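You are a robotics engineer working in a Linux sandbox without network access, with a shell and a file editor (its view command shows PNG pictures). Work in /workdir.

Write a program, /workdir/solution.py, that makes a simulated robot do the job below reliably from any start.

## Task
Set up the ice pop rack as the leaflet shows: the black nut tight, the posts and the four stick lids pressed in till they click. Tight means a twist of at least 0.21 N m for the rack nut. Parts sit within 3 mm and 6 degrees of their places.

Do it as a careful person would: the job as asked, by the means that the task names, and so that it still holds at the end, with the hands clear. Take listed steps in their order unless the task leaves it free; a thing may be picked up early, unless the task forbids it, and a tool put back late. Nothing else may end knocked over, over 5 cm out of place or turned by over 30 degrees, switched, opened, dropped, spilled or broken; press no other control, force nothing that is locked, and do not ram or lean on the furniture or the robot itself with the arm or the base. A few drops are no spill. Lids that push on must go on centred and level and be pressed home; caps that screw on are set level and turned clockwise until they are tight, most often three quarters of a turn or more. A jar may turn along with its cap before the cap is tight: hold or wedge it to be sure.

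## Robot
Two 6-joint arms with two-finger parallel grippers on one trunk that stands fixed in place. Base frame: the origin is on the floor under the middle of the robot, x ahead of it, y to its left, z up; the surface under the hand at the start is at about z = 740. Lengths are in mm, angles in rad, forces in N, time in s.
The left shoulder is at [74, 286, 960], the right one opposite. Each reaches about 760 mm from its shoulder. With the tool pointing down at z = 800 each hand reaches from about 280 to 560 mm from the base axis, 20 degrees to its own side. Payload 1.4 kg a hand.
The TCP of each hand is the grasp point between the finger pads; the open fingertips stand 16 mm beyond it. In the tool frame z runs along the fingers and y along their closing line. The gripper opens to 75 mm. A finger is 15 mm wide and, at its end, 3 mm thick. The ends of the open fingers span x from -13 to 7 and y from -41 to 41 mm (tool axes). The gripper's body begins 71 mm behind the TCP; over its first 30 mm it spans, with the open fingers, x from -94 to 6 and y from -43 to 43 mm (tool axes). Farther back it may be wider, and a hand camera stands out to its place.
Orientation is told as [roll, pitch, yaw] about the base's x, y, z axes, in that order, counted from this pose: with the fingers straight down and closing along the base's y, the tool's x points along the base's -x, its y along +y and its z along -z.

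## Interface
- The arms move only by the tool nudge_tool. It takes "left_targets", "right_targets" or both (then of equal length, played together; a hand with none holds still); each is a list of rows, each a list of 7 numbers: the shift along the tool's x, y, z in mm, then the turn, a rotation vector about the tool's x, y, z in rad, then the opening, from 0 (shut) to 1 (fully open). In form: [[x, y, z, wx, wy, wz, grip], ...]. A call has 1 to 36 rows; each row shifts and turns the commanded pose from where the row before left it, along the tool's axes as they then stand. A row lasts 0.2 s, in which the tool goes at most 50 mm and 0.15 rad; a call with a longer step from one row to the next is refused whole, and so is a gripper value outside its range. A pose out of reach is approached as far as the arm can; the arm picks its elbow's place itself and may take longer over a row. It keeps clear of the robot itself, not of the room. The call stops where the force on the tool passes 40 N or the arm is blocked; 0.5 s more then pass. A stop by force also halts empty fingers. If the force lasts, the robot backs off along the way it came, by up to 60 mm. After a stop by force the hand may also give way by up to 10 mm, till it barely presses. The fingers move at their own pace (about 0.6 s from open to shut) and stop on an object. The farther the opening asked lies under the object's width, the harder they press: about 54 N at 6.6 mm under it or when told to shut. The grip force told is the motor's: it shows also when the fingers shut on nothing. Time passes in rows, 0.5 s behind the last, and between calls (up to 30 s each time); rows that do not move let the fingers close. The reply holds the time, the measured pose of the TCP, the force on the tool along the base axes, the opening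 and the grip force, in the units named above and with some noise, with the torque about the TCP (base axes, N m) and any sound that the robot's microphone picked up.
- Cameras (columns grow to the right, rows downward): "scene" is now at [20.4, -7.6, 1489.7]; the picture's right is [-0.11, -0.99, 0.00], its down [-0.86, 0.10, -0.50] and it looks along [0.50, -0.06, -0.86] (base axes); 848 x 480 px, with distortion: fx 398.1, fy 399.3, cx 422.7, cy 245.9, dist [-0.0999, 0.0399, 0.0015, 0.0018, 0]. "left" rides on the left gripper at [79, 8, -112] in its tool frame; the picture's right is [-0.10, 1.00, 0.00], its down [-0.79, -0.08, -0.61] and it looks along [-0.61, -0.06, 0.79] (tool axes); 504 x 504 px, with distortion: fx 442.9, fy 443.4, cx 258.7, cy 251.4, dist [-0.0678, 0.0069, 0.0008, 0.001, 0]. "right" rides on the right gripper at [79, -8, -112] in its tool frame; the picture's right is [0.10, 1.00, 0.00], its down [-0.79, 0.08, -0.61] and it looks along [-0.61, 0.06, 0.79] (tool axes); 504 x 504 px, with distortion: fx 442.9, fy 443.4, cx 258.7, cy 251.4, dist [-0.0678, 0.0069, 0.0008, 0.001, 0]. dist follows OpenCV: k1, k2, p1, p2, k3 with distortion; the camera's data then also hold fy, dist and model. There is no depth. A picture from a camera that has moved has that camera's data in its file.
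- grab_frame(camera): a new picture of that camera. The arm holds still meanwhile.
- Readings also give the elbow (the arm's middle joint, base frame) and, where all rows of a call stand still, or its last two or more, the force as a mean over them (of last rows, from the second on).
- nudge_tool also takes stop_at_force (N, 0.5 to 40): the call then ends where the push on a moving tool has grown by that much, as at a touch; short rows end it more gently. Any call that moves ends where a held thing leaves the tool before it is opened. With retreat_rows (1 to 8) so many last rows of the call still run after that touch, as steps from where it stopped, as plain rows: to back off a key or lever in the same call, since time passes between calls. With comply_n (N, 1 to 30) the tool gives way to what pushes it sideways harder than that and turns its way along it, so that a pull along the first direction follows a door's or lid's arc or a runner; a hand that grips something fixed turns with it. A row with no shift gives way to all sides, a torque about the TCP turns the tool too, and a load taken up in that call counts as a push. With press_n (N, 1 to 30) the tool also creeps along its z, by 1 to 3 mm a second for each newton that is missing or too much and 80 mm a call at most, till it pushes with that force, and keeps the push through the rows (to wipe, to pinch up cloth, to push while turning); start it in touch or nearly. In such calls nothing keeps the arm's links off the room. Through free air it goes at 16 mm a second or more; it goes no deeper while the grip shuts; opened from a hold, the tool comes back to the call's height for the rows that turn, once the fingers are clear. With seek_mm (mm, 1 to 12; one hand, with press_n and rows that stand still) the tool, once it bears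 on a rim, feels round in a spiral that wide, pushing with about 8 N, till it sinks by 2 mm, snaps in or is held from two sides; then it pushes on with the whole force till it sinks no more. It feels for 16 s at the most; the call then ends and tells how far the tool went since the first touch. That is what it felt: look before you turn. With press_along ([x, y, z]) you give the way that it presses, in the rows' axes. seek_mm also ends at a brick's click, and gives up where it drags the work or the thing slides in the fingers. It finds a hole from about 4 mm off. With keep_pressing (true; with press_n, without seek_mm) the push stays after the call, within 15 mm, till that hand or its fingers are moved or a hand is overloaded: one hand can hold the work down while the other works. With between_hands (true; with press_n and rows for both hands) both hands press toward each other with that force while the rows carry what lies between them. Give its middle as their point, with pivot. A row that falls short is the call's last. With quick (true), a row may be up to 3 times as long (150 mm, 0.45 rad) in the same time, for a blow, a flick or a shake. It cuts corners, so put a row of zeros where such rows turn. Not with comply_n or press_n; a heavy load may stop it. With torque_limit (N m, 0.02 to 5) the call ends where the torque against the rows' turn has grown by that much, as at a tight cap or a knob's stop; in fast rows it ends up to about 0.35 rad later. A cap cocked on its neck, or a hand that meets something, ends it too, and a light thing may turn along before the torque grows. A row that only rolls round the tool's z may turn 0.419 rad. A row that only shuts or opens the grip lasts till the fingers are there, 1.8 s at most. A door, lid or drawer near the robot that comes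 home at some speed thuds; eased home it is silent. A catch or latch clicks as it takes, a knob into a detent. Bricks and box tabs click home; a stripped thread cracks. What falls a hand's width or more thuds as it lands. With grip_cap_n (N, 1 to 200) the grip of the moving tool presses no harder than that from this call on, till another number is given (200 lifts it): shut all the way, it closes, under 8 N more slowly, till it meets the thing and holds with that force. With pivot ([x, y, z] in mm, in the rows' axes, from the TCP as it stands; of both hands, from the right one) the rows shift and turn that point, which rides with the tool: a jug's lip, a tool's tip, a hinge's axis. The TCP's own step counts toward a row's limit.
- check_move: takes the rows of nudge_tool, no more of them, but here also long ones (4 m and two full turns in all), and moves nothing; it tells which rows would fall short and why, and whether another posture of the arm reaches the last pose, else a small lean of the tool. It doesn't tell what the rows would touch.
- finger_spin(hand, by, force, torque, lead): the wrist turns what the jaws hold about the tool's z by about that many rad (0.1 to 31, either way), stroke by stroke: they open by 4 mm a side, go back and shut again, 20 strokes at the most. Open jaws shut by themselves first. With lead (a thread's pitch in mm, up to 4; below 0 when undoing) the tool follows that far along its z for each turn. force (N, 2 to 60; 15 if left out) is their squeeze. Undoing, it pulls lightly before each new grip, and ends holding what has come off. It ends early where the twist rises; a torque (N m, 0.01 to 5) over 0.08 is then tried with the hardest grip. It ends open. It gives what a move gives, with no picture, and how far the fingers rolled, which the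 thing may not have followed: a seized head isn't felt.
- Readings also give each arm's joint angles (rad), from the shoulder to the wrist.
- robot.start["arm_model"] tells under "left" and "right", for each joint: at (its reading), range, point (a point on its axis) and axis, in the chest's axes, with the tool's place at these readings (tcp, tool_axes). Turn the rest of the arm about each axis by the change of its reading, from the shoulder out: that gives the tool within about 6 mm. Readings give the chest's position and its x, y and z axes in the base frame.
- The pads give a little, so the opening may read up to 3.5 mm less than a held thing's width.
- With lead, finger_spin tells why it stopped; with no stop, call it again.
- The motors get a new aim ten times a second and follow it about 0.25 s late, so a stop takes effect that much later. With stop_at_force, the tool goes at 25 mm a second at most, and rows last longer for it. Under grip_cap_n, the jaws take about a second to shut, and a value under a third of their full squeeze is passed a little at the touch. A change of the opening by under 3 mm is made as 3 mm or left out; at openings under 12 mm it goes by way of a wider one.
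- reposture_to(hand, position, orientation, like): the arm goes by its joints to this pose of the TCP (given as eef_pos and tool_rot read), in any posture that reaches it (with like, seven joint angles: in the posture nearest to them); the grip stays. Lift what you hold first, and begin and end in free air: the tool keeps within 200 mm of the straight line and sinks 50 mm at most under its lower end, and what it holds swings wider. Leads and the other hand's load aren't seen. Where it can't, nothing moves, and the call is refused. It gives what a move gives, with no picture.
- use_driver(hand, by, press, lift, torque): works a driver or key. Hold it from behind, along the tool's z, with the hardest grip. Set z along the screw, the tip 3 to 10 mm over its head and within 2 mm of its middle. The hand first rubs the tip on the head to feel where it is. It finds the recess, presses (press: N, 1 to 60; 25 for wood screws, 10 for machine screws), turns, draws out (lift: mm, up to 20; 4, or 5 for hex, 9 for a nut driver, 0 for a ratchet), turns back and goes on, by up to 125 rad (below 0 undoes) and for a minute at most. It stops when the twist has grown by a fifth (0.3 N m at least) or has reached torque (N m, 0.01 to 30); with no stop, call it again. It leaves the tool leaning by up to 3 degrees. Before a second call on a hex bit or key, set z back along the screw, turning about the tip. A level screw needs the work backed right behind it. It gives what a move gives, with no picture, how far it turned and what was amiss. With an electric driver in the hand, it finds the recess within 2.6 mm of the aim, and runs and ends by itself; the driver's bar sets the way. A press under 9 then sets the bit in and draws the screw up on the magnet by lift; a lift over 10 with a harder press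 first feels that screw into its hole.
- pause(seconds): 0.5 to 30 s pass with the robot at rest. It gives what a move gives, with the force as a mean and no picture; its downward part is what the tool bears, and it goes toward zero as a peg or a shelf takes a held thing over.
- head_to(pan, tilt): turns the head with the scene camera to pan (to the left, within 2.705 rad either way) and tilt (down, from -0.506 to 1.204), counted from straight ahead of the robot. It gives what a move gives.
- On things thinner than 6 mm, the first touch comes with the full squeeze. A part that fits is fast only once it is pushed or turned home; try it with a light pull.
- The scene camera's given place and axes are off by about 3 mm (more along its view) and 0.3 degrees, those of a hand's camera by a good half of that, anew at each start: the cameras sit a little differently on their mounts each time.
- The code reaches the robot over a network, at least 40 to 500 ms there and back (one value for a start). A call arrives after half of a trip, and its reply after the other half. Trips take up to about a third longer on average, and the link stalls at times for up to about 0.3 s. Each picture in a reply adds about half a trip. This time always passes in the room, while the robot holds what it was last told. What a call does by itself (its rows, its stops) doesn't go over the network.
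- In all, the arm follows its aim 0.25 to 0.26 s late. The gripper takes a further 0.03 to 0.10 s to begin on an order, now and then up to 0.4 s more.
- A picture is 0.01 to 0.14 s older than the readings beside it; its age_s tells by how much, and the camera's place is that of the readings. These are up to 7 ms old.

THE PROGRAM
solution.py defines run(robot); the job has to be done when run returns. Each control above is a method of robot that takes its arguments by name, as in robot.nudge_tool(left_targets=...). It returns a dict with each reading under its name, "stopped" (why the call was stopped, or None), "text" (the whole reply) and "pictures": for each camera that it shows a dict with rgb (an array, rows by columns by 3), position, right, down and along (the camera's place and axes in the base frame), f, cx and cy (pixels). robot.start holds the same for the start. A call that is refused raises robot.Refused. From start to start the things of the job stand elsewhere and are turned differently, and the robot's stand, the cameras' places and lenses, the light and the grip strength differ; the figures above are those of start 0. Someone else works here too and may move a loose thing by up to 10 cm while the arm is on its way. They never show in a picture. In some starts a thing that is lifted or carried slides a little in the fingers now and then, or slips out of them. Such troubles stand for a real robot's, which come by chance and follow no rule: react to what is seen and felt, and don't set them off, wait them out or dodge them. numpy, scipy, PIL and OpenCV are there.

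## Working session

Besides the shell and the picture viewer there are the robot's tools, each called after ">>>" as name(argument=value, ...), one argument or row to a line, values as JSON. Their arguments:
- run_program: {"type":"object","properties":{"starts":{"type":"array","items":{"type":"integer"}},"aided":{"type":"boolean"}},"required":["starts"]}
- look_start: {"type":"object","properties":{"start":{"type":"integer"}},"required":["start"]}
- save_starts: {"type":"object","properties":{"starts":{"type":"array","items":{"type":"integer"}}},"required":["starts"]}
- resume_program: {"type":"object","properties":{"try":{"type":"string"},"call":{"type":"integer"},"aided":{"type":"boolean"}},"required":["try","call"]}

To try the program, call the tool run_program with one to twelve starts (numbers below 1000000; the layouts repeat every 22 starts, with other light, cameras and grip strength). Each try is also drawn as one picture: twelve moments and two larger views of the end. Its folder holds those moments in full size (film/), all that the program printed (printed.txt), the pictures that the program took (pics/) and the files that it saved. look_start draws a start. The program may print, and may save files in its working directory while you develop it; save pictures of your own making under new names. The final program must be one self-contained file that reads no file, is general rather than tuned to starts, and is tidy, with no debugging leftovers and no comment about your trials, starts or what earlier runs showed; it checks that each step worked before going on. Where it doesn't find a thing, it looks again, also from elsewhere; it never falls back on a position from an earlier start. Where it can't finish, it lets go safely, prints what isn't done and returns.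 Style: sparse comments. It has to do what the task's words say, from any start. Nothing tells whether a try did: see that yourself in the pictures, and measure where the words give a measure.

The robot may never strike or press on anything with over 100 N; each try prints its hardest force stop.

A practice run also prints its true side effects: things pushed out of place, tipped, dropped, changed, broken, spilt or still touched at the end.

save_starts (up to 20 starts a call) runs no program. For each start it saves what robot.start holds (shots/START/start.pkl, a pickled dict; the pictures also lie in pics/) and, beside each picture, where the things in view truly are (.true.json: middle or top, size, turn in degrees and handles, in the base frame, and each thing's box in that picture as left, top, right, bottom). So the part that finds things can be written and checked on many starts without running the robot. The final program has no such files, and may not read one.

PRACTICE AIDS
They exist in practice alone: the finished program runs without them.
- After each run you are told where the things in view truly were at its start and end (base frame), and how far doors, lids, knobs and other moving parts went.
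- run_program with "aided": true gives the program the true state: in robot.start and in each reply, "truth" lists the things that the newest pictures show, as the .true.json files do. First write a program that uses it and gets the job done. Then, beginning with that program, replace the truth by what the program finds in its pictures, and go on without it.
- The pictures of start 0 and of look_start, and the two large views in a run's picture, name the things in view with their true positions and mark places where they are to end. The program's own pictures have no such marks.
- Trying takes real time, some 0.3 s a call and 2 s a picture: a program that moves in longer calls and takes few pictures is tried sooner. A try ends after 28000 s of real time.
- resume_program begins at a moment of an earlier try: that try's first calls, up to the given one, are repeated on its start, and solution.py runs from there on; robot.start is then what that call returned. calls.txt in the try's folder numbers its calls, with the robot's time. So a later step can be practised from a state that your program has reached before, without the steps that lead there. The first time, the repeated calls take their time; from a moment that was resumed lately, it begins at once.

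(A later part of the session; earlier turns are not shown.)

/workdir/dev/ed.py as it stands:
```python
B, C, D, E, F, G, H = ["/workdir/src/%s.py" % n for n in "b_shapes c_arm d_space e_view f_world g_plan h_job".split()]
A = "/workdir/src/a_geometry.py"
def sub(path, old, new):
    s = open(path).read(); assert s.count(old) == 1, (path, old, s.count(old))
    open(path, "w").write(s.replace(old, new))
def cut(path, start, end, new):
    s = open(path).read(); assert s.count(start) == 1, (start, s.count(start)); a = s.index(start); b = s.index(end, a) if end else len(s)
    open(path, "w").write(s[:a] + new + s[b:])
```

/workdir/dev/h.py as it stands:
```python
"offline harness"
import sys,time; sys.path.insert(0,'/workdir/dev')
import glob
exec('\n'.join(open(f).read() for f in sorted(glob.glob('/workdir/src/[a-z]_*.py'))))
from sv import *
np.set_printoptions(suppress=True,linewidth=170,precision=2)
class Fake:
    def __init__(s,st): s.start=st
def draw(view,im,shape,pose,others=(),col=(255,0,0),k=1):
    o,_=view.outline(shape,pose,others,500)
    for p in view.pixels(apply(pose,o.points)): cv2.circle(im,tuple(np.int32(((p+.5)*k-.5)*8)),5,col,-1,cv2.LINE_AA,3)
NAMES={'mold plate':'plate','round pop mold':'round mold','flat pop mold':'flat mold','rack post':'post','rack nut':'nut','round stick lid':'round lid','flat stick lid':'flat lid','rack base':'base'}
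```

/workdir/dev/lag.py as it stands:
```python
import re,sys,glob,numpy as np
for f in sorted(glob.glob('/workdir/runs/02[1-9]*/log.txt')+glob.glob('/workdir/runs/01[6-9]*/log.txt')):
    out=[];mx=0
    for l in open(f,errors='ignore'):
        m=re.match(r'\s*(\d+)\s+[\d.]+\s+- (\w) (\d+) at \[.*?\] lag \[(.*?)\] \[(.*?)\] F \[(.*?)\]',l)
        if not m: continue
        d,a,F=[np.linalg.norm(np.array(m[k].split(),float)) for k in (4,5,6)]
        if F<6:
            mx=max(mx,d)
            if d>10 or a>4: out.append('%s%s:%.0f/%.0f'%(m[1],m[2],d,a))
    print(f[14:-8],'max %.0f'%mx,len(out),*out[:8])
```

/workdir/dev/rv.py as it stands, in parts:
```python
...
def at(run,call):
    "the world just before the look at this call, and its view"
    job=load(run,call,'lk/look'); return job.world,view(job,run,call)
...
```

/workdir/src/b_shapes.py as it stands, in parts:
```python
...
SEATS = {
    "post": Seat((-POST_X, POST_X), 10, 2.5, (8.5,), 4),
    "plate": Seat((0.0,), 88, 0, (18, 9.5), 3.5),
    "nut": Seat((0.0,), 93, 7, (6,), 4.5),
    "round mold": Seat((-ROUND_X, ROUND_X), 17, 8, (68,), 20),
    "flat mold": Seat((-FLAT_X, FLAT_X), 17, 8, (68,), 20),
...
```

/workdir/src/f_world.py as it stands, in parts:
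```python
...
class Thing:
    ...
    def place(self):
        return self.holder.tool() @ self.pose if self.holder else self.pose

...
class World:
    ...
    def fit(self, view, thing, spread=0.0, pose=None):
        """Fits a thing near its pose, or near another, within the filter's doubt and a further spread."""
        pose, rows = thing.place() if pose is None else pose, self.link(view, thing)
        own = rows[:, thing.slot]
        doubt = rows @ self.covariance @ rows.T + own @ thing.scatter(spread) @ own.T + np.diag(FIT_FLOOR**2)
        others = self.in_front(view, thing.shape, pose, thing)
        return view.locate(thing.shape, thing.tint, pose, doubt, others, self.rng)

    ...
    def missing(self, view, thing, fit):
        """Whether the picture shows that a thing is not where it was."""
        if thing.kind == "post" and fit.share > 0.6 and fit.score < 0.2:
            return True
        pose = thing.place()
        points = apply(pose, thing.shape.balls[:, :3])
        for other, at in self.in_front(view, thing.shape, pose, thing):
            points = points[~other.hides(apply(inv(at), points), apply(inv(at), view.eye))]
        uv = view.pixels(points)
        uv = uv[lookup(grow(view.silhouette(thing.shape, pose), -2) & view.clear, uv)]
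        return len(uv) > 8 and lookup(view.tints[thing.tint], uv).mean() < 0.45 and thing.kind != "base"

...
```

```bash
cd /workdir/dev; cat rv.py; cat > q1.py <<'EOF'
from rv import *
import sys
for run, call, kind in (("021_start49", 827, "lid board"), ("021_start29", 708, "mold board")):
    w, v = at(run, call)
    for t in w.things:
        if t.kind == kind:
            f = w.fit(v, t)
            print(run, kind, "score", round(f.score, 2), "share", round(f.share, 2), "missing", w.missing(v, t, f))
EOF
python q1.py; grep -a -B6 -A3 "W.lose" ../runs/021_start49/log.txt | cut -c1-200 | tail -40
```

```text
"rebuild views of a run: job = load(run, state); v = view(job, run, call)"
from h import *
import json, re, os, pickle
def picmap(run):
    calls=[int(l.split()[0]) for l in open(f'/workdir/runs/{run}/calls.txt') if 'grab_frame' in l]
    if run>='020': calls=sorted(int(f[5:9]) for f in os.listdir(f'/workdir/runs/{run}/lk'))
    files=sorted((f for f in glob.glob(f'/workdir/runs/{run}/pics/*.png') if '/000_' not in f),key=lambda f:int(os.path.basename(f).split('_')[0]))
    assert len(calls)==len(files),(len(calls),len(files))
    return dict(zip(calls,files))
def picture(f):
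    p=json.load(open(f[:-3]+'json')); p['rgb']=cv2.imread(f)[...,::-1].copy(); return p
def width(run,call,name):
    w=75.
    for l in open(f'/workdir/runs/{run}/log.txt'):
        m=re.match(r'\s*(\d+) +\S+ +- (.) .* w ([\d.]+)',l)
        if m and int(m[1])<call and m[2]==name[0]: w=float(m[3])
    return w
def load(run,call,pre='state'):
    st=pickle.load(open(f'/workdir/runs/{run}/{pre}_{call:04d}.pkl','rb'))
    start={'pictures':{n:picture(f'/workdir/runs/{run}/pics/000_{n}.png') for n in ('left','right')}}
    for n in ('left','right'): start.update({n+'_eef_pos':[300,0,950],n+'_tool_rot':[0,0,0],n+'_ft_force':[0,0,0],n+'_torque':[0,0,0],n+'_grip_width':75})
    job=Job(Fake(start)); w=job.world
    for a,d in zip(w.arms,st['arms']): a.__dict__.update(d)
    w.covariance,w.seated,w.lost=np.float64(st['cov']),st['seated'],st['lost']
    if 'scenery' in st: w.scenery=np.float32(st['scenery'])+740
    w.things=[Thing(*t[:3]) for t in st['things']]
    for t,rec in zip(w.things,st['things']):
        if len(rec)>3 and rec[3]: t.holder=w.arms[rec[3]=='right']; t.holder.held=t
    if w.things: w.rack.shape=rack_shape(w.seated)
    return job
def view(job,run,call):
    f=picmap(run)[call]; p=picture(f); arm=job.world.arms['right' in f]
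    arm.pose=camera_pose(p)@inv(arm.lens_mount@twist(np.mean(arm.lens_offsets,0))); arm.q=solve(arm.side,arm.pose); arm.width=width(run,call,arm.name)
    v=View(arm,p); v.rgb=p['rgb']; v.call=call; job.world.attend(v); return v
def show(items,path='/tmp/m.png',cols=3):
    ims=[]
    for v,poses in items:
        im=v.rgb[:400].copy()
        for k,(shape,pose) in enumerate(poses): draw(v,im,shape,pose,col=[(255,0,0),(0,0,255),(0,200,0),(255,255,0)][k%4])
        cv2.putText(im,str(v.call),(5,392),0,.8,(255,255,0),2); ims.append(im)
    sheet(ims,min(cols,len(ims)),path)
def at(run,call):
    "the world just before the look at this call, and its view"
    job=load(run,call,'lk/look'); return job.world,view(job,run,call)
def crop(v,poses,box,k=3):
    x0,y0,x1,y1=box; im=cv2.resize(v.rgb,None,fx=k,fy=k,interpolation=cv2.INTER_CUBIC)
    for n,(shape,pose) in enumerate(poses): draw(v,im,shape,pose,col=[(255,0,0),(0,0,255),(255,255,0)][n%3],k=k)
    return im[y0*k:y1*k,x0*k:x1*k]
021_start49 lid board score 0.31 share 0.56 missing True
021_start29 mold board score 0.22 share 0.97 missing True
310 574.7    - r 17 at [ 684.3 -507.7  809.7] lag [3.4 0.2 3.9] [ 0.5 -1.1  0.1] F [-0.4  0.5 -1.3] Tz 0.01 w 19.9 held [ 700.5 -428.2  785.8]  
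311 578.1    - r 13 at [ 684.6 -507.8  757.3] lag [3.2 0.2 4.2] [ 0.4 -1.1  0.1] F [-2.2  1.9 -1.2] Tz -0.06 w 19.9 held [ 700.7 -428.2  733.5] stop_a=10  
311 578.1    J.let_go right
311 578.1      W.lose plate[ 701.2 -428.2  735.9] l11
312 579.4      - r 1 at [ 685.5 -507.6  758.6] lag [ 2.3 -0.   2.9] [ 0.3 -0.9  0.2] F [-0.3  0.   1.3] Tz -0.02 w 34.0 grip_c=200  
313 581.4  - r 6 at [ 644.2 -506.2  799.8] lag [-0.4 -1.2  1.8] [-0.1 -0.5  0.1] F [ 2.4 -0.2  0.1] Tz 0.03 w 34.0  
313 581.4  J.install plate
--
326 611.4      - r 4 at [ 675.7 -345.5  778.4] lag [ 3.6 -1.7  6. ] [-0.5 -1.3 -0.3] F [-0.5 -0.6 -2. ] Tz 0.01 w 19.9 held [ 685.2 -425.1  757.9]  
327 611.4      look 0.7s plate 0.81 d1.7;
327 611.4    J.put plate[ 683.8 -425.6  759.7] l2 right w23 pitch33 skew0 cost6.7 base[520.2 -52.6 828.1] l0 True
328 616.0      - r 16 at [552.7 -16.7 905.2] lag [0. 0. 0.] [0. 0. 0.] F [2.  2.2 0.1] Tz 0.03 w 0.0 held [559.4 -97.2 885.1]  stopped in row 14 (right hand): the held thing left the tool; the command
328 616.0      !! SETBACK the right arm was stopped: stopped in row 14 (right hand): the held thing left the tool; the commanded pose is now the measured one
328 616.0  J.let_go right
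328 616.0    W.lose plate[559.5 -97.2 887.6] l2
329 617.6    - r 1 at [552.1 -16.4 905.3] lag [ 0.6 -0.3 -0.1] [ 0.  -0.  -0.1] F [-1.3 -0.3 -0.6] Tz -0.03 w 14.1 grip_c=200  
329 617.6  J.install plate
329 617.6    J.scan (37, 3) 2
--
524 1034.5      - l 4 at [723.5 299.1 860. ] lag [0.1 1.9 5.9] [-0.1 -0.6 -0.3] F [ 1.3 -0.1 -0.3] Tz -0.02 w 37.8 held [728.  299.3 769.8]  
525 1034.5      look 0.5s round mold 0.89 d0.4;
525 1034.5    J.put round mold[728.3 299.4 814. ] l1 left w40 pitch50 skew0 cost0.5 base[521.5   2.  765.1] l0 True
526 1038.3      - l 14 at [530.1  12.1 967.9] lag [0. 0. 0.] [0. 0. 0.] F [ 2.5 -0.4 -0.3] Tz 0.03 w 0.0 held [532.5   7.6 877.6] heard: thud stopped in row 11 (left hand): the held thing left the too
526 1038.3      !! SETBACK the left arm was stopped: stopped in row 11 (left hand): the held thing left the tool; the commanded pose is now the measured one
526 1038.3  J.let_go left
526 1038.3    W.lose round mold[532.6   7.4 921.6] l0
527 1039.5    - l 1 at [530.   11.7 967.9] lag [0.1 0.4 0. ] [0. 0. 0.] F [-0.5  0.6 -1.4] Tz -0.02 w 14.1 grip_c=200  
527 1039.5  J.install round mold
527 1039.5    J.scan (37, 3) 2
--
822 1604.6      - r 1 at [ 352.3 -147.2  795.4] lag [ 1.7 -3.1  1. ] [0.3 0.  0.1] F [0.9 0.1 0.5] Tz 0.02 w 24.3  
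823 1605.6      - r 1 at [ 351.4 -146.6  795.5] lag [ 2.4 -2.5  1.9] [0.1 0.1 0.2] F [ 0.   0.2 -0.1] Tz 0.00 w 24.3  
824 1607.6      - r 6 at [ 364.1 -150.2  782.2] lag [ 1.5 -1.4 -0.4] [-0.2  0.3  0.6] F [-0.7 -0.5  0.2] Tz -0.02 w 24.3 stop_a=10  
825 1608.8      - r 1 at [ 364.5 -150.   781.8] lag [ 1.1 -1.6  0. ] [-0.   0.5  0.4] F [0.  0.  0.5] Tz -0.05 w 8.7 grip_c=200  
826 1610.5      - r 4 at [ 366.  -149.4  808.2] lag [ 0.8 -3.3  0.4] [-0.   0.6  0.2] F [ 1.3  1.3 -0.9] Tz -0.01 w 8.7 held [ 349.7 -144.6  790.6]  
827 1610.5        tracked [2.1 0.1 3.6] [ 1.1 -0.3  0.2]
827 1610.5      W.lose lid board[ 506.9 -348.7  773. ] l0
827 1610.5      look 1.1s base 0.62 d0.6; flat lid 0.93 d4.3; BAD lid board 0.31/0.56
827 1610.5    J.put flat lid[ 350.  -144.7  786. ] l115 right w10 pitch80 skew0 cost12.1 table[ 479.7 -517.8  758.4] l107 False
828 1616.5      - r 18 at [ 486.4 -498.5  801.1] lag [ 3.3 -2.5 -2.3] [0.3 0.6 0.2] F [ 0.9 -0.9  0.1] Tz -0.02 w 8.7 held [ 476.5 -515.3  781.7]  
```

```bash
cd /workdir/dev; cat > /tmp/e1.py <<'EOF'
from ed import *
sub(F, '''        if thing.kind == "post" and fit.share > 0.6 and fit.score < 0.2:
            return True
        pose = thing.place()
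''', '''        if thing.kind in ("post", "mold board", "lid board") and fit.share > 0.6 and fit.score < 0.2:
            return True
        if thing.kind not in SEATS:
            return False
        pose = thing.place()
''')
sub(F, '''.mean() < 0.45 and thing.kind != "base"''', '''.mean() < 0.45''')
EOF
PYTHONPATH=. python /tmp/e1.py; grep -n "^SEATS" -A9 ../src/*.py; cat par.sh; cat build.sh; time sh par.sh m1.py 2>&1 | tail -30
```

```text
../src/b_shapes.py:161:SEATS = {
../src/b_shapes.py-162-    "post": Seat((-POST_X, POST_X), 10, 2.5, (8.5,), 4),
../src/b_shapes.py-163-    "plate": Seat((0.0,), 88, 0, (18, 9.5), 3.5),
../src/b_shapes.py-164-    "nut": Seat((0.0,), 93, 7, (6,), 4.5),
../src/b_shapes.py-165-    "round mold": Seat((-ROUND_X, ROUND_X), 17, 8, (68,), 20),
../src/b_shapes.py-166-    "flat mold": Seat((-FLAT_X, FLAT_X), 17, 8, (68,), 20),
../src/b_shapes.py-167-    "round lid": Seat((-ROUND_X, ROUND_X), 97.9, 2, (55, 4), 1.5),
../src/b_shapes.py-168-    "flat lid": Seat((-FLAT_X, FLAT_X), 97.9, 2, (55, 4), 1.5),
../src/b_shapes.py-169-}
../src/b_shapes.py-170-CLICKING = ("post", "round lid", "flat lid")
export OMP_NUM_THREADS=1 OPENBLAS_NUM_THREADS=1
python $1 0 1 2 3 4 5 6 7 8 9 > o0.txt 2>&1 & python $1 10 11 12 13 14 15 16 17 18 19 > o1.txt 2>&1; wait; cat o0.txt o1.txt
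cd /workdir; cat src/[a-z]_*.py $@ > solution.py; python -c "import solution" ; wc -l solution.py; date
0 rss 453 cpu 36 sim 765 calls 345 looks 69 post R30, post L0, plate R25, nut R10, rmold L20, rmold L40, fmold R60, fmold L70, rlid R90, rlid R10, rlid R130, rlid R80, rlid L20, flid R110, flid R80, flid R20, flid R120, flid R80, flid R10
1 rss 645 cpu 32 sim 797 calls 361 looks 71 post L50, post R0, post L0, plate L25, nut L20, rmold R20, rmold L20, fmold L40, fmold L30, rlid R60, rlid R10, rlid R100, rlid R60, rlid L20, flid R90, flid R80, flid R30, flid R130, flid R80, flid R10
2 rss 716 cpu 26 sim 723 calls 321 looks 63 post L50, post R0, post L0, plate R25, nut L20, rmold R20, rmold R20, fmold L40, fmold L30, rlid R10, rlid R70, rlid R10, flid R70, flid R20, flid R140, flid R80, flid R10
3 rss 741 cpu 30 sim 771 calls 335 looks 66 flid L110, post L30, post L0, plate L25, nut L20, rmold R10, rmold L10, fmold L10, fmold L30, rlid R60, rlid L10, rlid R70, rlid R60, rlid R10, flid L80, flid R20, flid R70, flid R20
4 rss 741 cpu 28 sim 799 calls 373 looks 68 flid R50, flid R~150, post L30, post L0, plate L25, nut L20, rmold L30, rmold L20, fmold L30, fmold R30, rlid L80, rlid R20, rlid R60, rlid R80, rlid L20, flid L50, flid L20, flid R80, flid R20
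5 rss 741 cpu 22 sim 852 calls 392 looks 72 post L60, post R0, post L10, plate R42, nut L40, rmold L50, rmold L50, fmold R40, fmold L50, rlid R60, rlid R60, rlid R30, rlid R150, rlid L80, rlid R20, flid R60, flid R40, flid R80, flid R80, flid R20
6 rss 741 cpu 35 sim 840 calls 385 looks 74 fmold L70, post L30, post L0, rlid R120, plate L25, nut L10, rmold R20, rmold L20, fmold L40, fmold L60, rlid R80, rlid R10, rlid L100, rlid L60, rlid L10, flid R80, flid R40, flid L10, flid R60, flid R80, flid R10
7 rss 741 cpu 34 sim 779 calls 345 looks 68 flid R80, post L50, post R0, post L0, plate L25, nut R0, rmold L20, rmold L30, fmold L40, fmold L40, rlid R80, rlid R10, rlid R90, rlid R60, rlid R10, flid R20, flid R~80, flid R80, flid R10
8 rss 1237 cpu 31 sim 830 calls 390 looks 72 post L50, post R0, post L0, rlid R70, plate R33, nut L20, rmold R20, rmold L20, fmold L50, fmold L30, rlid R60, rlid R20, rlid R90, rlid L20, flid R80, flid L80, flid L20, flid R90, flid R80, flid R20
9 rss 1237 cpu 35 sim 746 calls 329 looks 65 flid R100, post R0, post L0, plate R25, nut R0, rmold R10, rmold R40, fmold L50, fmold L20, rlid R60, rlid R10, rlid R80, rlid R10, flid R80, flid R10, flid R90, flid R80, flid R10
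10 rss 597 cpu 33 sim 752 calls 335 looks 65 post L10, post L0, plate L25, nut L0, rmold L10, rmold L80, fmold L20, fmold L10, rlid L60, rlid R10, rlid R90, rlid L10, flid R70, flid R50, flid L10, flid R140, flid R80, flid R10
11 rss 708 cpu 28 sim 725 calls 318 looks 63 post L30, post L0, plate L25, nut L20, rmold L20, rmold L10, fmold L30, fmold L10, rlid R70, rlid R10, rlid R110, rlid R60, rlid R10, flid R80, flid R20, flid R60, flid R10
12 rss 708 cpu 37 sim 826 calls 372 looks 75 post R30, post L0, rlid R60, plate R17, nut R10, rmold R20, rmold L50, fmold L40, fmold R30, fmold L30, rlid R60, rlid R10, rlid R110, rlid R80, rlid R10, flid R140, flid L80, flid R20, flid R100, flid R80, flid R10
13 rss 708 cpu 36 sim 830 calls 362 looks 71 post R10, post L0, rlid R90, plate L25, nut R50, rmold R10, rmold L40, fmold R10, fmold L100, fmold R40, rlid R60, rlid R10, rlid R70, rlid R10, flid R100, flid R80, flid R10, flid L150, flid L80, flid R10
14 rss 708 cpu 25 sim 744 calls 330 looks 65 post R30, post L0, plate L25, nut R40, rmold R0, rmold R0, fmold L40, fmold L0, rlid R110, rlid R60, rlid R10, rlid R110, rlid R60, rlid R10, flid R80, flid R10, flid R80, flid R10
15 rss 741 cpu 18 sim 800 calls 374 looks 68 post L30, post L0, flid R60, plate R25, nut L50, rmold L30, rmold L20, fmold L40, fmold L30, rlid R90, rlid R20, rlid R120, rlid R80, rlid L20, flid R50, flid L20, flid L70, flid L80, flid R20
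16 rss 741 cpu 30 sim 802 calls 361 looks 70 post L10, post L0, plate L25, nut L10, rmold L20, rmold L20, fmold R20, fmold L10, rlid R90, rlid L20, rlid R100, rlid R60, rlid L10, flid R100, flid R80, flid L20, flid L150, flid R80, flid R10
17 rss 741 cpu 33 sim 773 calls 344 looks 68 post L10, post L0, rlid R70, plate L25, nut L0, rmold L10, rmold L0, fmold L20, fmold L40, rlid R20, rlid R40, rlid R10, flid R110, flid R80, flid R40, flid L10, flid R150, flid R80, flid R10
18 rss 741 cpu 36 sim 771 calls 342 looks 68 post R30, post L0, plate L25, nut R20, rmold L40, rmold L120, rmold L60, fmold R20, fmold R0, rlid R60, rlid R10, rlid R80, rlid R10, flid R110, flid R80, flid R20, flid R120, flid R80, flid R10
19 rss 741 cpu 35 sim 818 calls 370 looks 74 fmold R40, post R50, post R0, post L0, plate R17, nut L20, rmold R30, rmold L20, fmold R30, fmold L40, rlid R60, rlid R60, rlid R20, rlid R80, rlid R10, flid R100, flid R80, flid R20, flid R110, flid R80, flid R10
real	5m12.391s
user	10m2.742s
sys	0m5.516s
```

```bash
cd /workdir; sh dev/build.sh dev/tail.py
```

```text
2513 solution.py
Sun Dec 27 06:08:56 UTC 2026
```

>>> run_program(
  starts=[69,70,72,74,76,77,78,81,83,85],
)

```text
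start 69: the program ran to its end; ended at 1049 s after 528 calls; force stops 0; side effects: none; picture: runs/023_start69/film.png
truly, at the start (base frame, mm): mold plate middle [477.0, -75.0, 756.0], turned -89.0 degrees; round pop mold middle [452.0, 160.0, 784.0], turned -85.0 degrees; round pop mold middle [269.0, 128.0, 784.0], turned 107.0 degrees; flat pop mold middle [493.0, 371.0, 792.0], turned -103.0 degrees; flat pop mold middle [256.0, -96.0, 784.0], turned -115.0 degrees; rack post middle [318.0, 369.0, 793.0], turned -94.0 degrees; rack post middle [315.0, 319.0, 793.0], turned -94.0 degrees; rack nut middle [231.0, 273.0, 751.0], turned 13.0 degrees; round stick lid middle [389.0, -271.0, 761.0], turned -140.0 degrees; round stick lid middle [567.0, -304.0, 763.0], turned -55.0 degrees; flat stick lid middle [298.0, -486.0, 758.0], turned -170.0 degrees; flat stick lid middle [270.0, -172.0, 758.0], turned 178.0 degrees; mold board middle [395.0, 313.0, 755.0], turned -94.0 degrees; lid board middle [375.0, -365.0, 773.0], turned -90.0 degrees; rack base middle [370.0, -50.0, 793.0], turned -90.0 degrees; plate rest middle [477.0, -75.0, 747.0], turned -89.0 degrees
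truly, at the end (base frame, mm): mold plate middle [370.0, -51.0, 830.0], turned -90.0 degrees; round pop mold middle [369.0, 4.0, 801.0], turned -117.0 degrees; round pop mold middle [369.0, -103.0, 801.0], turned 72.0 degrees; flat pop mold middle [369.0, 53.0, 801.0], turned -90.0 degrees; flat pop mold middle [370.0, -153.0, 801.0], turned -90.0 degrees; rack post middle [370.0, -192.0, 794.0], turned 150.0 degrees; rack post middle [370.0, 92.0, 794.0], turned -119.0 degrees; rack nut middle [370.0, -50.0, 844.0], turned -56.0 degrees; round stick lid middle [369.0, -103.0, 839.0], turned 166.0 degrees; round stick lid middle [369.0, 4.0, 839.0], turned 136.0 degrees; flat stick lid middle [369.0, 53.0, 839.0], turned 90.0 degrees; flat stick lid middle [370.0, -153.0, 839.0], turned 90.0 degrees; lid board middle [375.0, -365.0, 773.0], turned -90.0 degrees; mold board middle [395.0, 313.0, 755.0], turned -94.0 degrees

start 70: the program ran to its end; ended at 1193 s after 634 calls; force stops 0; side effects: none; picture: runs/023_start70/film.png
truly, at the start (base frame, mm): mold plate middle [605.0, 50.0, 756.0], turned -90.0 degrees; round pop mold middle [422.0, 499.0, 784.0], turned 75.0 degrees; round pop mold middle [574.0, 463.0, 784.0], turned 26.0 degrees; flat pop mold middle [330.0, -7.0, 784.0], turned -96.0 degrees; flat pop mold middle [536.0, 312.0, 792.0], turned -151.0 degrees; rack post middle [335.0, 377.0, 793.0], turned -88.0 degrees; rack post middle [337.0, 327.0, 793.0], turned -88.0 degrees; rack nut middle [350.0, 152.0, 751.0], turned -133.0 degrees; round stick lid middle [320.0, -110.0, 762.0], turned 96.0 degrees; round stick lid middle [613.0, -261.0, 763.0], turned 165.0 degrees; flat stick lid middle [649.0,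 -65.0, 758.0], turned -30.0 degrees; flat stick lid middle [570.0, -9.0, 760.0], turned -180.0 degrees; mold board middle [416.0, 329.0, 755.0], turned -88.0 degrees; rack base middle [470.0, 50.0, 793.0], turned -90.0 degrees; lid board middle [475.0, -265.0, 773.0], turned -90.0 degrees; plate rest middle [605.0, 50.0, 747.0], turned -90.0 degrees
truly, at the end (base frame, mm): mold plate middle [470.0, 50.0, 830.0], turned -90.0 degrees; round pop mold middle [471.0, 103.0, 801.0], turned 16.0 degrees; round pop mold middle [471.0, -4.0, 801.0], turned -42.0 degrees; flat pop mold middle [471.0, -54.0, 801.0], turned -90.0 degrees; flat pop mold middle [470.0, 152.0, 801.0], turned 90.0 degrees; rack post middle [471.0, 192.0, 794.0], turned -89.0 degrees; rack post middle [470.0, -92.0, 794.0], turned -105.0 degrees; rack nut middle [470.0, 50.0, 844.0], turned 166.0 degrees; round stick lid middle [471.0, -4.0, 839.0], turned -161.0 degrees; round stick lid middle [471.0, 103.0, 839.0], turned -166.0 degrees; flat stick lid middle [471.0, -54.0, 839.0], turned -90.0 degrees; flat stick lid middle [470.0, 152.0, 839.0], turned 90.0 degrees; mold board middle [416.0, 329.0, 755.0], turned -88.0 degrees; lid board middle [475.0, -265.0, 773.0], turned -90.0 degrees

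start 72: the program ran to its end; ended at 1074 s after 599 calls; force stops 0; side effects: none; picture: runs/023_start72/film.png
truly, at the start (base frame, mm): mold plate middle [539.0, -13.0, 756.0], turned -89.0 degrees; round pop mold middle [368.0, 371.0, 792.0], turned 2.0 degrees; round pop mold middle [277.0, 20.0, 784.0], turned 93.0 degrees; flat pop mold middle [555.0, 234.0, 784.0], turned -103.0 degrees; flat pop mold middle [384.0, 160.0, 759.0], turned 99.0 degrees; rack post middle [303.0, 343.0, 793.0], turned -88.0 degrees; rack post middle [305.0, 293.0, 793.0], turned -88.0 degrees; rack nut middle [411.0, 430.0, 751.0], turned -91.0 degrees; round stick lid middle [570.0, -206.0, 762.0], turned -13.0 degrees; round stick lid middle [343.0, -224.0, 762.0], turned 77.0 degrees; flat stick lid middle [555.0, -265.0, 758.0], turned 158.0 degrees; flat stick lid middle [296.0, -375.0, 758.0], turned -82.0 degrees; mold board middle [385.0, 297.0, 755.0], turned -88.0 degrees; lid board middle [417.0, -331.0, 773.0], turned -89.0 degrees; rack base middle [420.0, 0.0, 793.0], turned -90.0 degrees; plate rest middle [539.0, -13.0, 747.0], turned -89.0 degrees
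truly, at the end (base frame, mm): mold plate middle [421.0, 0.0, 830.0], turned -90.0 degrees; round pop mold middle [420.0, -54.0, 801.0], turned -56.0 degrees; round pop mold middle [420.0, 54.0, 801.0], turned 110.0 degrees; flat pop mold middle [421.0, -104.0, 801.0], turned -90.0 degrees; flat pop mold middle [420.0, 103.0, 801.0], turned 90.0 degrees; rack post middle [420.0, 142.0, 794.0], turned -105.0 degrees; rack post middle [420.0, -142.0, 794.0], turned -180.0 degrees; rack nut middle [420.0, 0.0, 844.0], turned 164.0 degrees; round stick lid middle [420.0, -54.0, 839.0], turned 92.0 degrees; round stick lid middle [420.0, 54.0, 839.0], turned -17.0 degrees; flat stick lid middle [421.0, -104.0, 839.0], turned -90.0 degrees; flat stick lid middle [420.0, 103.0, 840.0], turned -90.0 degrees; mold board middle [385.0, 296.0, 755.0], turned -88.0 degrees; lid board middle [417.0, -331.0, 773.0], turned -89.0 degrees

start 74: the program ran to its end; ended at 1248 s after 617 calls; force stops 0; side effects: none; picture: runs/023_start74/film.png
truly, at the start (base frame, mm): mold plate middle [617.0, -3.0, 756.0], turned -92.0 degrees; round pop mold middle [364.0, 70.0, 784.0], turned -153.0 degrees; round pop mold middle [323.0, 328.0, 784.0], turned 43.0 degrees; flat pop mold middle [505.0, 374.0, 792.0], turned 120.0 degrees; flat pop mold middle [497.0, 159.0, 784.0], turned -15.0 degrees; rack post middle [418.0, 331.0, 793.0], turned -81.0 degrees; rack post middle [425.0, 282.0, 793.0], turned -81.0 degrees; rack nut middle [467.0, 229.0, 759.0], turned -100.0 degrees; round stick lid middle [618.0, -208.0, 762.0], turned 135.0 degrees; flat stick lid middle [327.0, -462.0, 758.0], turned 161.0 degrees; flat stick lid middle [346.0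, -318.0, 758.0], turned 46.0 degrees; rack base middle [470.0, -50.0, 793.0], turned -90.0 degrees; mold board middle [504.0, 294.0, 755.0], turned -81.0 degrees; plate rest middle [617.0, -3.0, 747.0], turned -92.0 degrees; lid board middle [466.0, -407.0, 773.0], turned -94.0 degrees
truly, at the end (base frame, mm): mold plate middle [469.0, -50.0, 830.0], turned -90.0 degrees; round pop mold middle [469.0, -104.0, 801.0], turned 179.0 degrees; round pop mold middle [469.0, 4.0, 801.0], turned -33.0 degrees; flat pop mold middle [470.0, 53.0, 801.0], turned 91.0 degrees; flat pop mold middle [469.0, -153.0, 801.0], turned -90.0 degrees; rack post middle [470.0, -192.0, 794.0], turned -122.0 degrees; rack post middle [470.0, 92.0, 794.0], turned -118.0 degrees; rack nut middle [470.0, -50.0, 844.0], turned 151.0 degrees; round stick lid middle [469.0, -104.0, 839.0], turned 167.0 degrees; round stick lid middle [469.0, 4.0, 839.0], turned -89.0 degrees; flat stick lid middle [470.0, 53.0, 839.0], turned 89.0 degrees; flat stick lid middle [469.0, -153.0, 839.0], turned -90.0 degrees; lid board middle [466.0, -407.0, 773.0], turned -94.0 degrees; mold board middle [504.0, 294.0, 755.0], turned -81.0 degrees

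start 76: the program ran to its end; ended at 1042 s after 574 calls; force stops 0; side effects: none; picture: runs/023_start76/film.png
truly, at the start (base frame, mm): mold plate middle [501.0, 44.0, 756.0], turned -92.0 degrees; round pop mold middle [469.0, 404.0, 792.0], turned 36.0 degrees; round pop mold middle [439.0, 546.0, 757.0], turned 137.0 degrees; flat pop mold middle [211.0, 356.0, 784.0], turned -163.0 degrees; flat pop mold middle [455.0, 264.0, 784.0], turned 85.0 degrees; rack post middle [323.0, 476.0, 793.0], turned -100.0 degrees; rack post middle [314.0, 427.0, 793.0], turned -100.0 degrees; rack nut middle [227.0, 201.0, 751.0], turned -89.0 degrees; round stick lid middle [516.0, -178.0, 762.0], turned 124.0 degrees; round stick lid middle [204.0, -187.0, 763.0], turned -140.0 degrees; flat stick lid middle [512.0, -337.0, 758.0], turned 87.0 degrees; flat stick lid middle [361.0, -363.0, 765.0], turned 31.0 degrees; lid board middle [370.0, -308.0, 773.0], turned -87.0 degrees; mold board middle [393.0, 413.0, 755.0], turned -100.0 degrees; rack base middle [370.0, 50.0, 793.0], turned -90.0 degrees; plate rest middle [501.0, 44.0, 747.0], turned -92.0 degrees
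truly, at the end (base frame, mm): mold plate middle [370.0, 49.0, 830.0], turned -90.0 degrees; round pop mold middle [371.0, -5.0, 801.0], turned -18.0 degrees; round pop mold middle [371.0, 102.0, 801.0], turned -26.0 degrees; flat pop mold middle [370.0, 152.0, 801.0], turned -90.0 degrees; flat pop mold middle [370.0, -54.0, 801.0], turned -89.0 degrees; rack post middle [370.0, 192.0, 794.0], turned -150.0 degrees; rack post middle [370.0, -92.0, 794.0], turned -150.0 degrees; rack nut middle [370.0, 50.0, 844.0], turned -107.0 degrees; round stick lid middle [371.0, -5.0, 839.0], turned -148.0 degrees; round stick lid middle [371.0, 102.0, 839.0], turned -119.0 degrees; flat stick lid middle [370.0, 152.0, 839.0], turned -90.0 degrees; flat stick lid middle [370.0, -54.0, 839.0], turned 90.0 degrees; mold board middle [393.0, 413.0, 755.0], turned -100.0 degrees; lid board middle [370.0, -308.0, 773.0], turned -88.0 degrees

start 77: the program ran to its end; ended at 1044 s after 534 calls; force stops 0; side effects: none; picture: runs/023_start77/film.png
truly, at the start (base frame, mm): mold plate middle [497.0, -43.0, 756.0], turned -89.0 degrees; round pop mold middle [540.0, 179.0, 784.0], turned 159.0 degrees; round pop mold middle [213.0, 309.0, 784.0], turned 86.0 degrees; flat pop mold middle [572.0, 278.0, 784.0], turned 8.0 degrees; flat pop mold middle [352.0, 415.0, 784.0], turned 159.0 degrees; rack post middle [295.0, 315.0, 793.0], turned -90.0 degrees; rack post middle [295.0, 265.0, 793.0], turned -90.0 degrees; rack nut middle [290.0, 425.0, 751.0], turned 109.0 degrees; round stick lid middle [334.0, -363.0, 771.0], turned 16.0 degrees; round stick lid middle [493.0, -236.0, 763.0], turned -116.0 degrees; flat stick lid middle [283.0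, -463.0, 758.0], turned -79.0 degrees; flat stick lid middle [419.0, -432.0, 758.0], turned -162.0 degrees; lid board middle [308.0, -347.0, 773.0], turned -90.0 degrees; mold board middle [375.0, 265.0, 755.0], turned -90.0 degrees; rack base middle [370.0, -50.0, 793.0], turned -90.0 degrees; plate rest middle [497.0, -43.0, 747.0], turned -89.0 degrees
truly, at the end (base frame, mm): mold plate middle [370.0, -51.0, 830.0], turned -90.0 degrees; round pop mold middle [370.0, -104.0, 801.0], turned 117.0 degrees; round pop mold middle [370.0, 4.0, 801.0], turned -155.0 degrees; flat pop mold middle [370.0, 52.0, 801.0], turned -90.0 degrees; flat pop mold middle [371.0, -153.0, 801.0], turned 90.0 degrees; rack post middle [370.0, -192.0, 794.0], turned 165.0 degrees; rack post middle [370.0, 92.0, 794.0], turned -105.0 degrees; rack nut middle [370.0, -50.0, 844.0], turned 5.0 degrees; round stick lid middle [370.0, -104.0, 839.0], turned 136.0 degrees; round stick lid middle [370.0, 4.0, 839.0], turned 148.0 degrees; flat stick lid middle [370.0, 52.0, 839.0], turned -90.0 degrees; flat stick lid middle [371.0, -153.0, 839.0], turned -90.0 degrees; lid board middle [308.0, -347.0, 773.0], turned -90.0 degrees; mold board middle [375.0, 265.0, 755.0], turned -90.0 degrees

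start 78: the program ran to its end; ended at 1403 s after 737 calls; force stops 0; side effects: none; picture: runs/023_start78/film.png
truly, at the start (base frame, mm): mold plate middle [543.0, -202.0, 756.0], turned -91.0 degrees; round pop mold middle [661.0, 157.0, 784.0], turned -174.0 degrees; round pop mold middle [264.0, 86.0, 784.0], turned -172.0 degrees; flat pop mold middle [463.0, 304.0, 784.0], turned 72.0 degrees; flat pop mold middle [595.0, 49.0, 784.0], turned -155.0 degrees; rack post middle [345.0, 215.0, 793.0], turned -90.0 degrees; rack post middle [345.0, 165.0, 793.0], turned -90.0 degrees; rack nut middle [274.0, -158.0, 751.0], turned 152.0 degrees; round stick lid middle [605.0, -318.0, 762.0], turned 100.0 degrees; round stick lid middle [525.0, -436.0, 762.0], turned -110.0 degrees; flat stick lid middle [256.0, -355.0, 758.0], turned -141.0 degrees; flat stick lid middle [472.0, -630.0, 758.0], turned -23.0 degrees; mold board middle [425.0, 165.0, 755.0], turned -90.0 degrees; lid board middle [406.0, -514.0, 773.0], turned -91.0 degrees; rack base middle [420.0, -150.0, 793.0], turned -90.0 degrees; plate rest middle [543.0, -202.0, 747.0], turned -91.0 degrees
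truly, at the end (base frame, mm): mold plate middle [420.0, -151.0, 830.0], turned -90.0 degrees; round pop mold middle [419.0, -205.0, 801.0], turned 107.0 degrees; round pop mold middle [419.0, -97.0, 801.0], turned 157.0 degrees; flat pop mold middle [419.0, -48.0, 801.0], turned -90.0 degrees; flat pop mold middle [419.0, -254.0, 801.0], turned -90.0 degrees; rack post middle [420.0, -8.0, 794.0], turned 180.0 degrees; rack post middle [420.0, -292.0, 794.0], turned -165.0 degrees; rack nut middle [420.0, -150.0, 844.0], turned 25.0 degrees; round stick lid middle [419.0, -205.0, 839.0], turned -179.0 degrees; round stick lid middle [419.0, -97.0, 839.0], turned -176.0 degrees; flat stick lid middle [419.0, -254.0, 839.0], turned -90.0 degrees; flat stick lid middle [419.0, -48.0, 839.0], turned -90.0 degrees; lid board middle [406.0, -514.0, 773.0], turned -91.0 degrees; mold board middle [425.0, 165.0, 755.0], turned -90.0 degrees

start 81: the program ran to its end; ended at 1071 s after 640 calls; force stops 0; side effects: none; picture: runs/023_start81/film.png
truly, at the start (base frame, mm): mold plate middle [637.0, -61.0, 756.0], turned -102.0 degrees; round pop mold middle [301.0, 313.0, 784.0], turned 168.0 degrees; round pop mold middle [512.0, 387.0, 792.0], turned 88.0 degrees; flat pop mold middle [361.0, 247.0, 792.0], turned 7.0 degrees; flat pop mold middle [624.0, 168.0, 784.0], turned 98.0 degrees; rack post middle [395.0, 365.0, 793.0], turned -90.0 degrees; rack post middle [395.0, 315.0, 793.0], turned -90.0 degrees; round stick lid middle [552.0, -376.0, 762.0], turned -36.0 degrees; round stick lid middle [312.0, -370.0, 763.0], turned 134.0 degrees; flat stick lid middle [338.0, -39.0, 758.0], turned 99.0 degrees; flat stick lid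 middle [600.0, -249.0, 758.0], turned -106.0 degrees; mold board middle [475.0, 315.0, 755.0], turned -90.0 degrees; rack base middle [470.0, 0.0, 793.0], turned -90.0 degrees; lid board middle [435.0, -314.0, 773.0], turned -84.0 degrees; plate rest middle [637.0, -61.0, 747.0], turned -102.0 degrees
truly, at the end (base frame, mm): mold plate middle [469.0, 1.0, 830.0], turned -90.0 degrees; round pop mold middle [470.0, -54.0, 801.0], turned 164.0 degrees; round pop mold middle [470.0, 56.0, 801.0], turned -21.0 degrees; flat pop mold middle [469.0, -102.0, 801.0], turned -90.0 degrees; flat pop mold middle [469.0, 104.0, 801.0], turned 90.0 degrees; rack post middle [470.0, 142.0, 794.0], turned -166.0 degrees; rack post middle [470.0, -142.0, 794.0], turned -120.0 degrees; rack nut middle [470.0, 0.0, 844.0], turned -55.0 degrees; round stick lid middle [470.0, 56.0, 839.0], turned -89.0 degrees; round stick lid middle [470.0, -54.0, 839.0], turned 164.0 degrees; flat stick lid middle [469.0, -102.0, 839.0], turned 90.0 degrees; flat stick lid middle [469.0, 104.0, 839.0], turned 92.0 degrees; lid board middle [435.0, -315.0, 773.0], turned -84.0 degrees; mold board middle [475.0, 315.0, 755.0], turned -90.0 degrees

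start 83: the program ran to its end; ended at 1068 s after 595 calls; force stops 0; side effects: none; picture: runs/023_start83/film.png
truly, at the start (base frame, mm): mold plate middle [485.0, 59.0, 756.0], turned -91.0 degrees; round pop mold middle [552.0, 267.0, 784.0], turned 125.0 degrees; round pop mold middle [394.0, 265.0, 784.0], turned 92.0 degrees; flat pop mold middle [248.0, 534.0, 784.0], turned 120.0 degrees; flat pop mold middle [623.0, 243.0, 784.0], turned 60.0 degrees; rack post middle [293.0, 426.0, 793.0], turned -91.0 degrees; rack post middle [292.0, 376.0, 793.0], turned -91.0 degrees; rack nut middle [225.0, 182.0, 751.0], turned -31.0 degrees; round stick lid middle [418.0, -355.0, 757.0], turned -81.0 degrees; round stick lid middle [553.0, -48.0, 762.0], turned -172.0 degrees; flat stick lid middle [216.0, -266.0, 758.0], turned 137.0 degrees; flat stick lid middle [197.0, 26.0, 758.0], turned 115.0 degrees; mold board middle [372.0, 374.0, 755.0], turned -91.0 degrees; lid board middle [361.0, -265.0, 773.0], turned -75.0 degrees; rack base middle [370.0, 50.0, 793.0], turned -90.0 degrees; plate rest middle [485.0, 59.0, 747.0], turned -91.0 degrees
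truly, at the end (base frame, mm): mold plate middle [370.0, 51.0, 830.0], turned -90.0 degrees; round pop mold middle [370.0, 105.0, 801.0], turned 96.0 degrees; round pop mold middle [370.0, -4.0, 801.0], turned 51.0 degrees; flat pop mold middle [369.0, -53.0, 801.0], turned -90.0 degrees; flat pop mold middle [370.0, 154.0, 801.0], turned -90.0 degrees; rack post middle [370.0, 192.0, 794.0], turned -135.0 degrees; rack post middle [370.0, -92.0, 794.0], turned -120.0 degrees; rack nut middle [370.0, 50.0, 844.0], turned -11.0 degrees; round stick lid middle [370.0, 105.0, 839.0], turned -76.0 degrees; round stick lid middle [370.0, -4.0, 839.0], turned -78.0 degrees; flat stick lid middle [369.0, -53.0, 839.0], turned 90.0 degrees; flat stick lid middle [370.0, 154.0, 839.0], turned 90.0 degrees; mold board middle [372.0, 374.0, 755.0], turned -91.0 degrees; lid board middle [361.0, -265.0, 773.0], turned -75.0 degrees

start 85: the program ran to its end; ended at 1214 s after 592 calls; force stops 0; side effects: none; picture: runs/023_start85/film.png
truly, at the start (base frame, mm): mold plate middle [568.0, -76.0, 756.0], turned -90.0 degrees; round pop mold middle [257.0, 256.0, 784.0], turned 2.0 degrees; round pop mold middle [435.0, 381.0, 784.0], turned -70.0 degrees; flat pop mold middle [618.0, 202.0, 784.0], turned -60.0 degrees; flat pop mold middle [499.0, 125.0, 756.0], turned 23.0 degrees; rack post middle [345.0, 315.0, 793.0], turned -90.0 degrees; rack post middle [345.0, 265.0, 793.0], turned -90.0 degrees; round stick lid middle [560.0, -466.0, 762.0], turned 117.0 degrees; round stick lid middle [569.0, -407.0, 762.0], turned -34.0 degrees; flat stick lid middle [289.0, -442.0, 757.0], turned -7.0 degrees; flat stick lid middle [393.0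, -496.0, 758.0], turned -32.0 degrees; mold board middle [425.0, 265.0, 755.0], turned -90.0 degrees; lid board middle [435.0, -394.0, 773.0], turned -103.0 degrees; rack base middle [420.0, -50.0, 793.0], turned -90.0 degrees; plate rest middle [568.0, -76.0, 747.0], turned -90.0 degrees
truly, at the end (base frame, mm): mold plate middle [420.0, -49.0, 830.0], turned -90.0 degrees; round pop mold middle [420.0, -104.0, 801.0], turned -58.0 degrees; flat pop mold middle [420.0, -152.0, 801.0], turned -91.0 degrees; flat pop mold middle [420.0, 54.0, 801.0], turned 90.0 degrees; rack post middle [420.0, 92.0, 794.0], turned -135.0 degrees; rack post middle [420.0, -192.0, 794.0], turned -165.0 degrees; rack nut middle [420.0, -50.0, 844.0], turned 62.0 degrees; round stick lid middle [420.0, -104.0, 839.0], turned 148.0 degrees; round stick lid middle [419.0, 5.0, 839.0], turned 19.0 degrees; flat stick lid middle [420.0, -152.0, 839.0], turned -90.0 degrees; flat stick lid middle [420.0, 54.0, 839.0], turned -90.0 degrees; lid board middle [435.0, -394.0, 773.0], turned -102.0 degrees; mold board middle [425.0, 265.0, 755.0], turned -90.0 degrees
```

```bash
cd /workdir; for d in runs/023_*; do echo $d snaps $(grep -a -c snap $d/log.txt) printed $(wc -c < $d/printed.txt); grep -a -E "SETBACK|W.lose|END|Traceback|thud" $d/log.txt | cut -c1-170; done; cd dev; python lag.py 2>&1 | tail -12
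```

```text
runs/023_start69 snaps 6 printed 0
528 1049.3  END cpu 101 looks 81 rss 349
runs/023_start70 snaps 6 printed 0
360 718.3        W.lose flat mold[470.2 -53.  803.8] l1
363 730.2      !! SETBACK the flat mold does not sit right
634 1193.3  END cpu 96 looks 89 rss 324
runs/023_start72 snaps 6 printed 0
103 193.9      !! SETBACK the right arm does not get through
103 193.9    W.lose round lid[ 420.  -483.1  788.3] l110
329 631.3      !! SETBACK the right arm does not get through
329 631.3    W.lose round lid[502.4 -35.4 895. ] l56
338 669.3      !! SETBACK the round lid lies otherwise than expected
435 815.4      W.lose round lid[559.8 163.4 763.2] l110
435 815.4      !! SETBACK the round lid is not where it was
599 1074.2  END cpu 128 looks 95 rss 424
runs/023_start74 snaps 6 printed 0
130 277.1      !! SETBACK the plate has slipped
130 277.1    W.lose plate[615.9   2.8 780.5] l0
617 1247.7  END cpu 95 looks 84 rss 325
runs/023_start76 snaps 6 printed 0
364 698.2      !! SETBACK the right arm does not get through
367 700.9      !! SETBACK a move was refused: row 1 steps farther than a row can; nothing moved
368 701.9      !! SETBACK the right arm finds no free way
369 703.8      !! SETBACK the right arm finds no free way
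500 921.1      !! SETBACK the right arm does not get through
500 921.1    W.lose flat lid[ 441.7 -378.7  842.9] l66
574 1041.6  END cpu 97 looks 84 rss 393
runs/023_start77 snaps 6 printed 0
377 768.4      !! SETBACK the right arm finds no free way
534 1044.1  END cpu 94 looks 81 rss 341
runs/023_start78 snaps 6 printed 0
104 205.4      !! SETBACK the right arm does not get through
104 205.4    W.lose plate[ 548.1 -199.6  852.7] l6
120 239.8      !! SETBACK the right arm does not get through
120 239.8    W.lose plate[ 526.2 -168.   902.4] l6
438 833.7      W.lose round lid[ 529.2 -432.7  762.4] l110
438 833.7      !! SETBACK the round lid is not where it was
444 853.4      W.lose round lid[ 529.8 -433.3  757.3] l110
444 853.4      !! SETBACK the round lid is not where it was
531 1014.4        !! SETBACK the flat lid has turned in the hand
532 1014.4    !! SETBACK there is no place for the flat lid as it is held
534 1021.4      W.lose flat lid[384.2 338.9 764.9] l118
551 1055.8      !! SETBACK the left arm does not get through
551 1055.8    W.lose flat lid[453.4 241.7 806.5] l85
581 1120.4      !! SETBACK the right arm is held back
685 1316.1      !! SETBACK the right arm does not get through
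685 1316.1    W.lose flat lid[ 409.3 -404.5  815.8] l34
737 1402.7  END cpu 166 looks 131 rss 391
runs/023_start81 snaps 6 printed 0
464 797.2      !! SETBACK the round lid lies otherwise than expected
603 1013.0      - l 37 at [ 477.7 -265.6  912.1] lag [0. 0. 0.] [0. 0. 0.] F [0.  0.4 0.2] Tz -0.02 w 0.0 held [ 484.3 -274.   883. ] heard: thud stopped in row 36 (left 
603 1013.0      !! SETBACK the left arm does not get through
603 1013.0    W.lose flat lid[ 484.3 -274.   883.1] l0
640 1071.4  END cpu 93 looks 88 rss 358
runs/023_start83 snaps 6 printed 0
393 736.1        !! SETBACK the flat lid has turned in the hand
416 773.3      - r 22 at [ 461.8 -358.8  921.6] lag [0. 0. 0.] [0. 0. 0.] F [ 1.6 -0.5 -0.2] Tz 0.00 w 0.0 held [ 466.  -355.3  892.3] heard: thud stopped in row 19 (righ
416 773.3      !! SETBACK the right arm does not get through
416 773.3    W.lose flat lid[ 466.  -355.3  892.4] l11
524 956.3      !! SETBACK the right arm does not get through
524 956.3    W.lose flat lid[ 567.9 -392.3  927.5] l109
595 1067.8  END cpu 106 looks 93 rss 353
runs/023_start85 snaps 6 printed 0
592 1213.6  END cpu 98 looks 88 rss 328
021_start49 max 16 9 217r:12/3 218r:15/3 224r:6/4 225r:6/4 228r:10/2 229r:16/4 234r:13/3 235r:16/5
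021_start57 max 7 1 224r:3/4
023_start69 max 10 2 206r:2/4 207r:2/5
023_start70 max 8 2 269l:1/4 270l:1/4
023_start72 max 10 1 61l:10/3
023_start74 max 10 1 438r:10/4
023_start76 max 6 0
023_start77 max 8 0
023_start78 max 9 1 261r:3/4
023_start81 max 13 1 436l:13/2
023_start83 max 6 0
023_start85 max 6 1 258r:1/4
```

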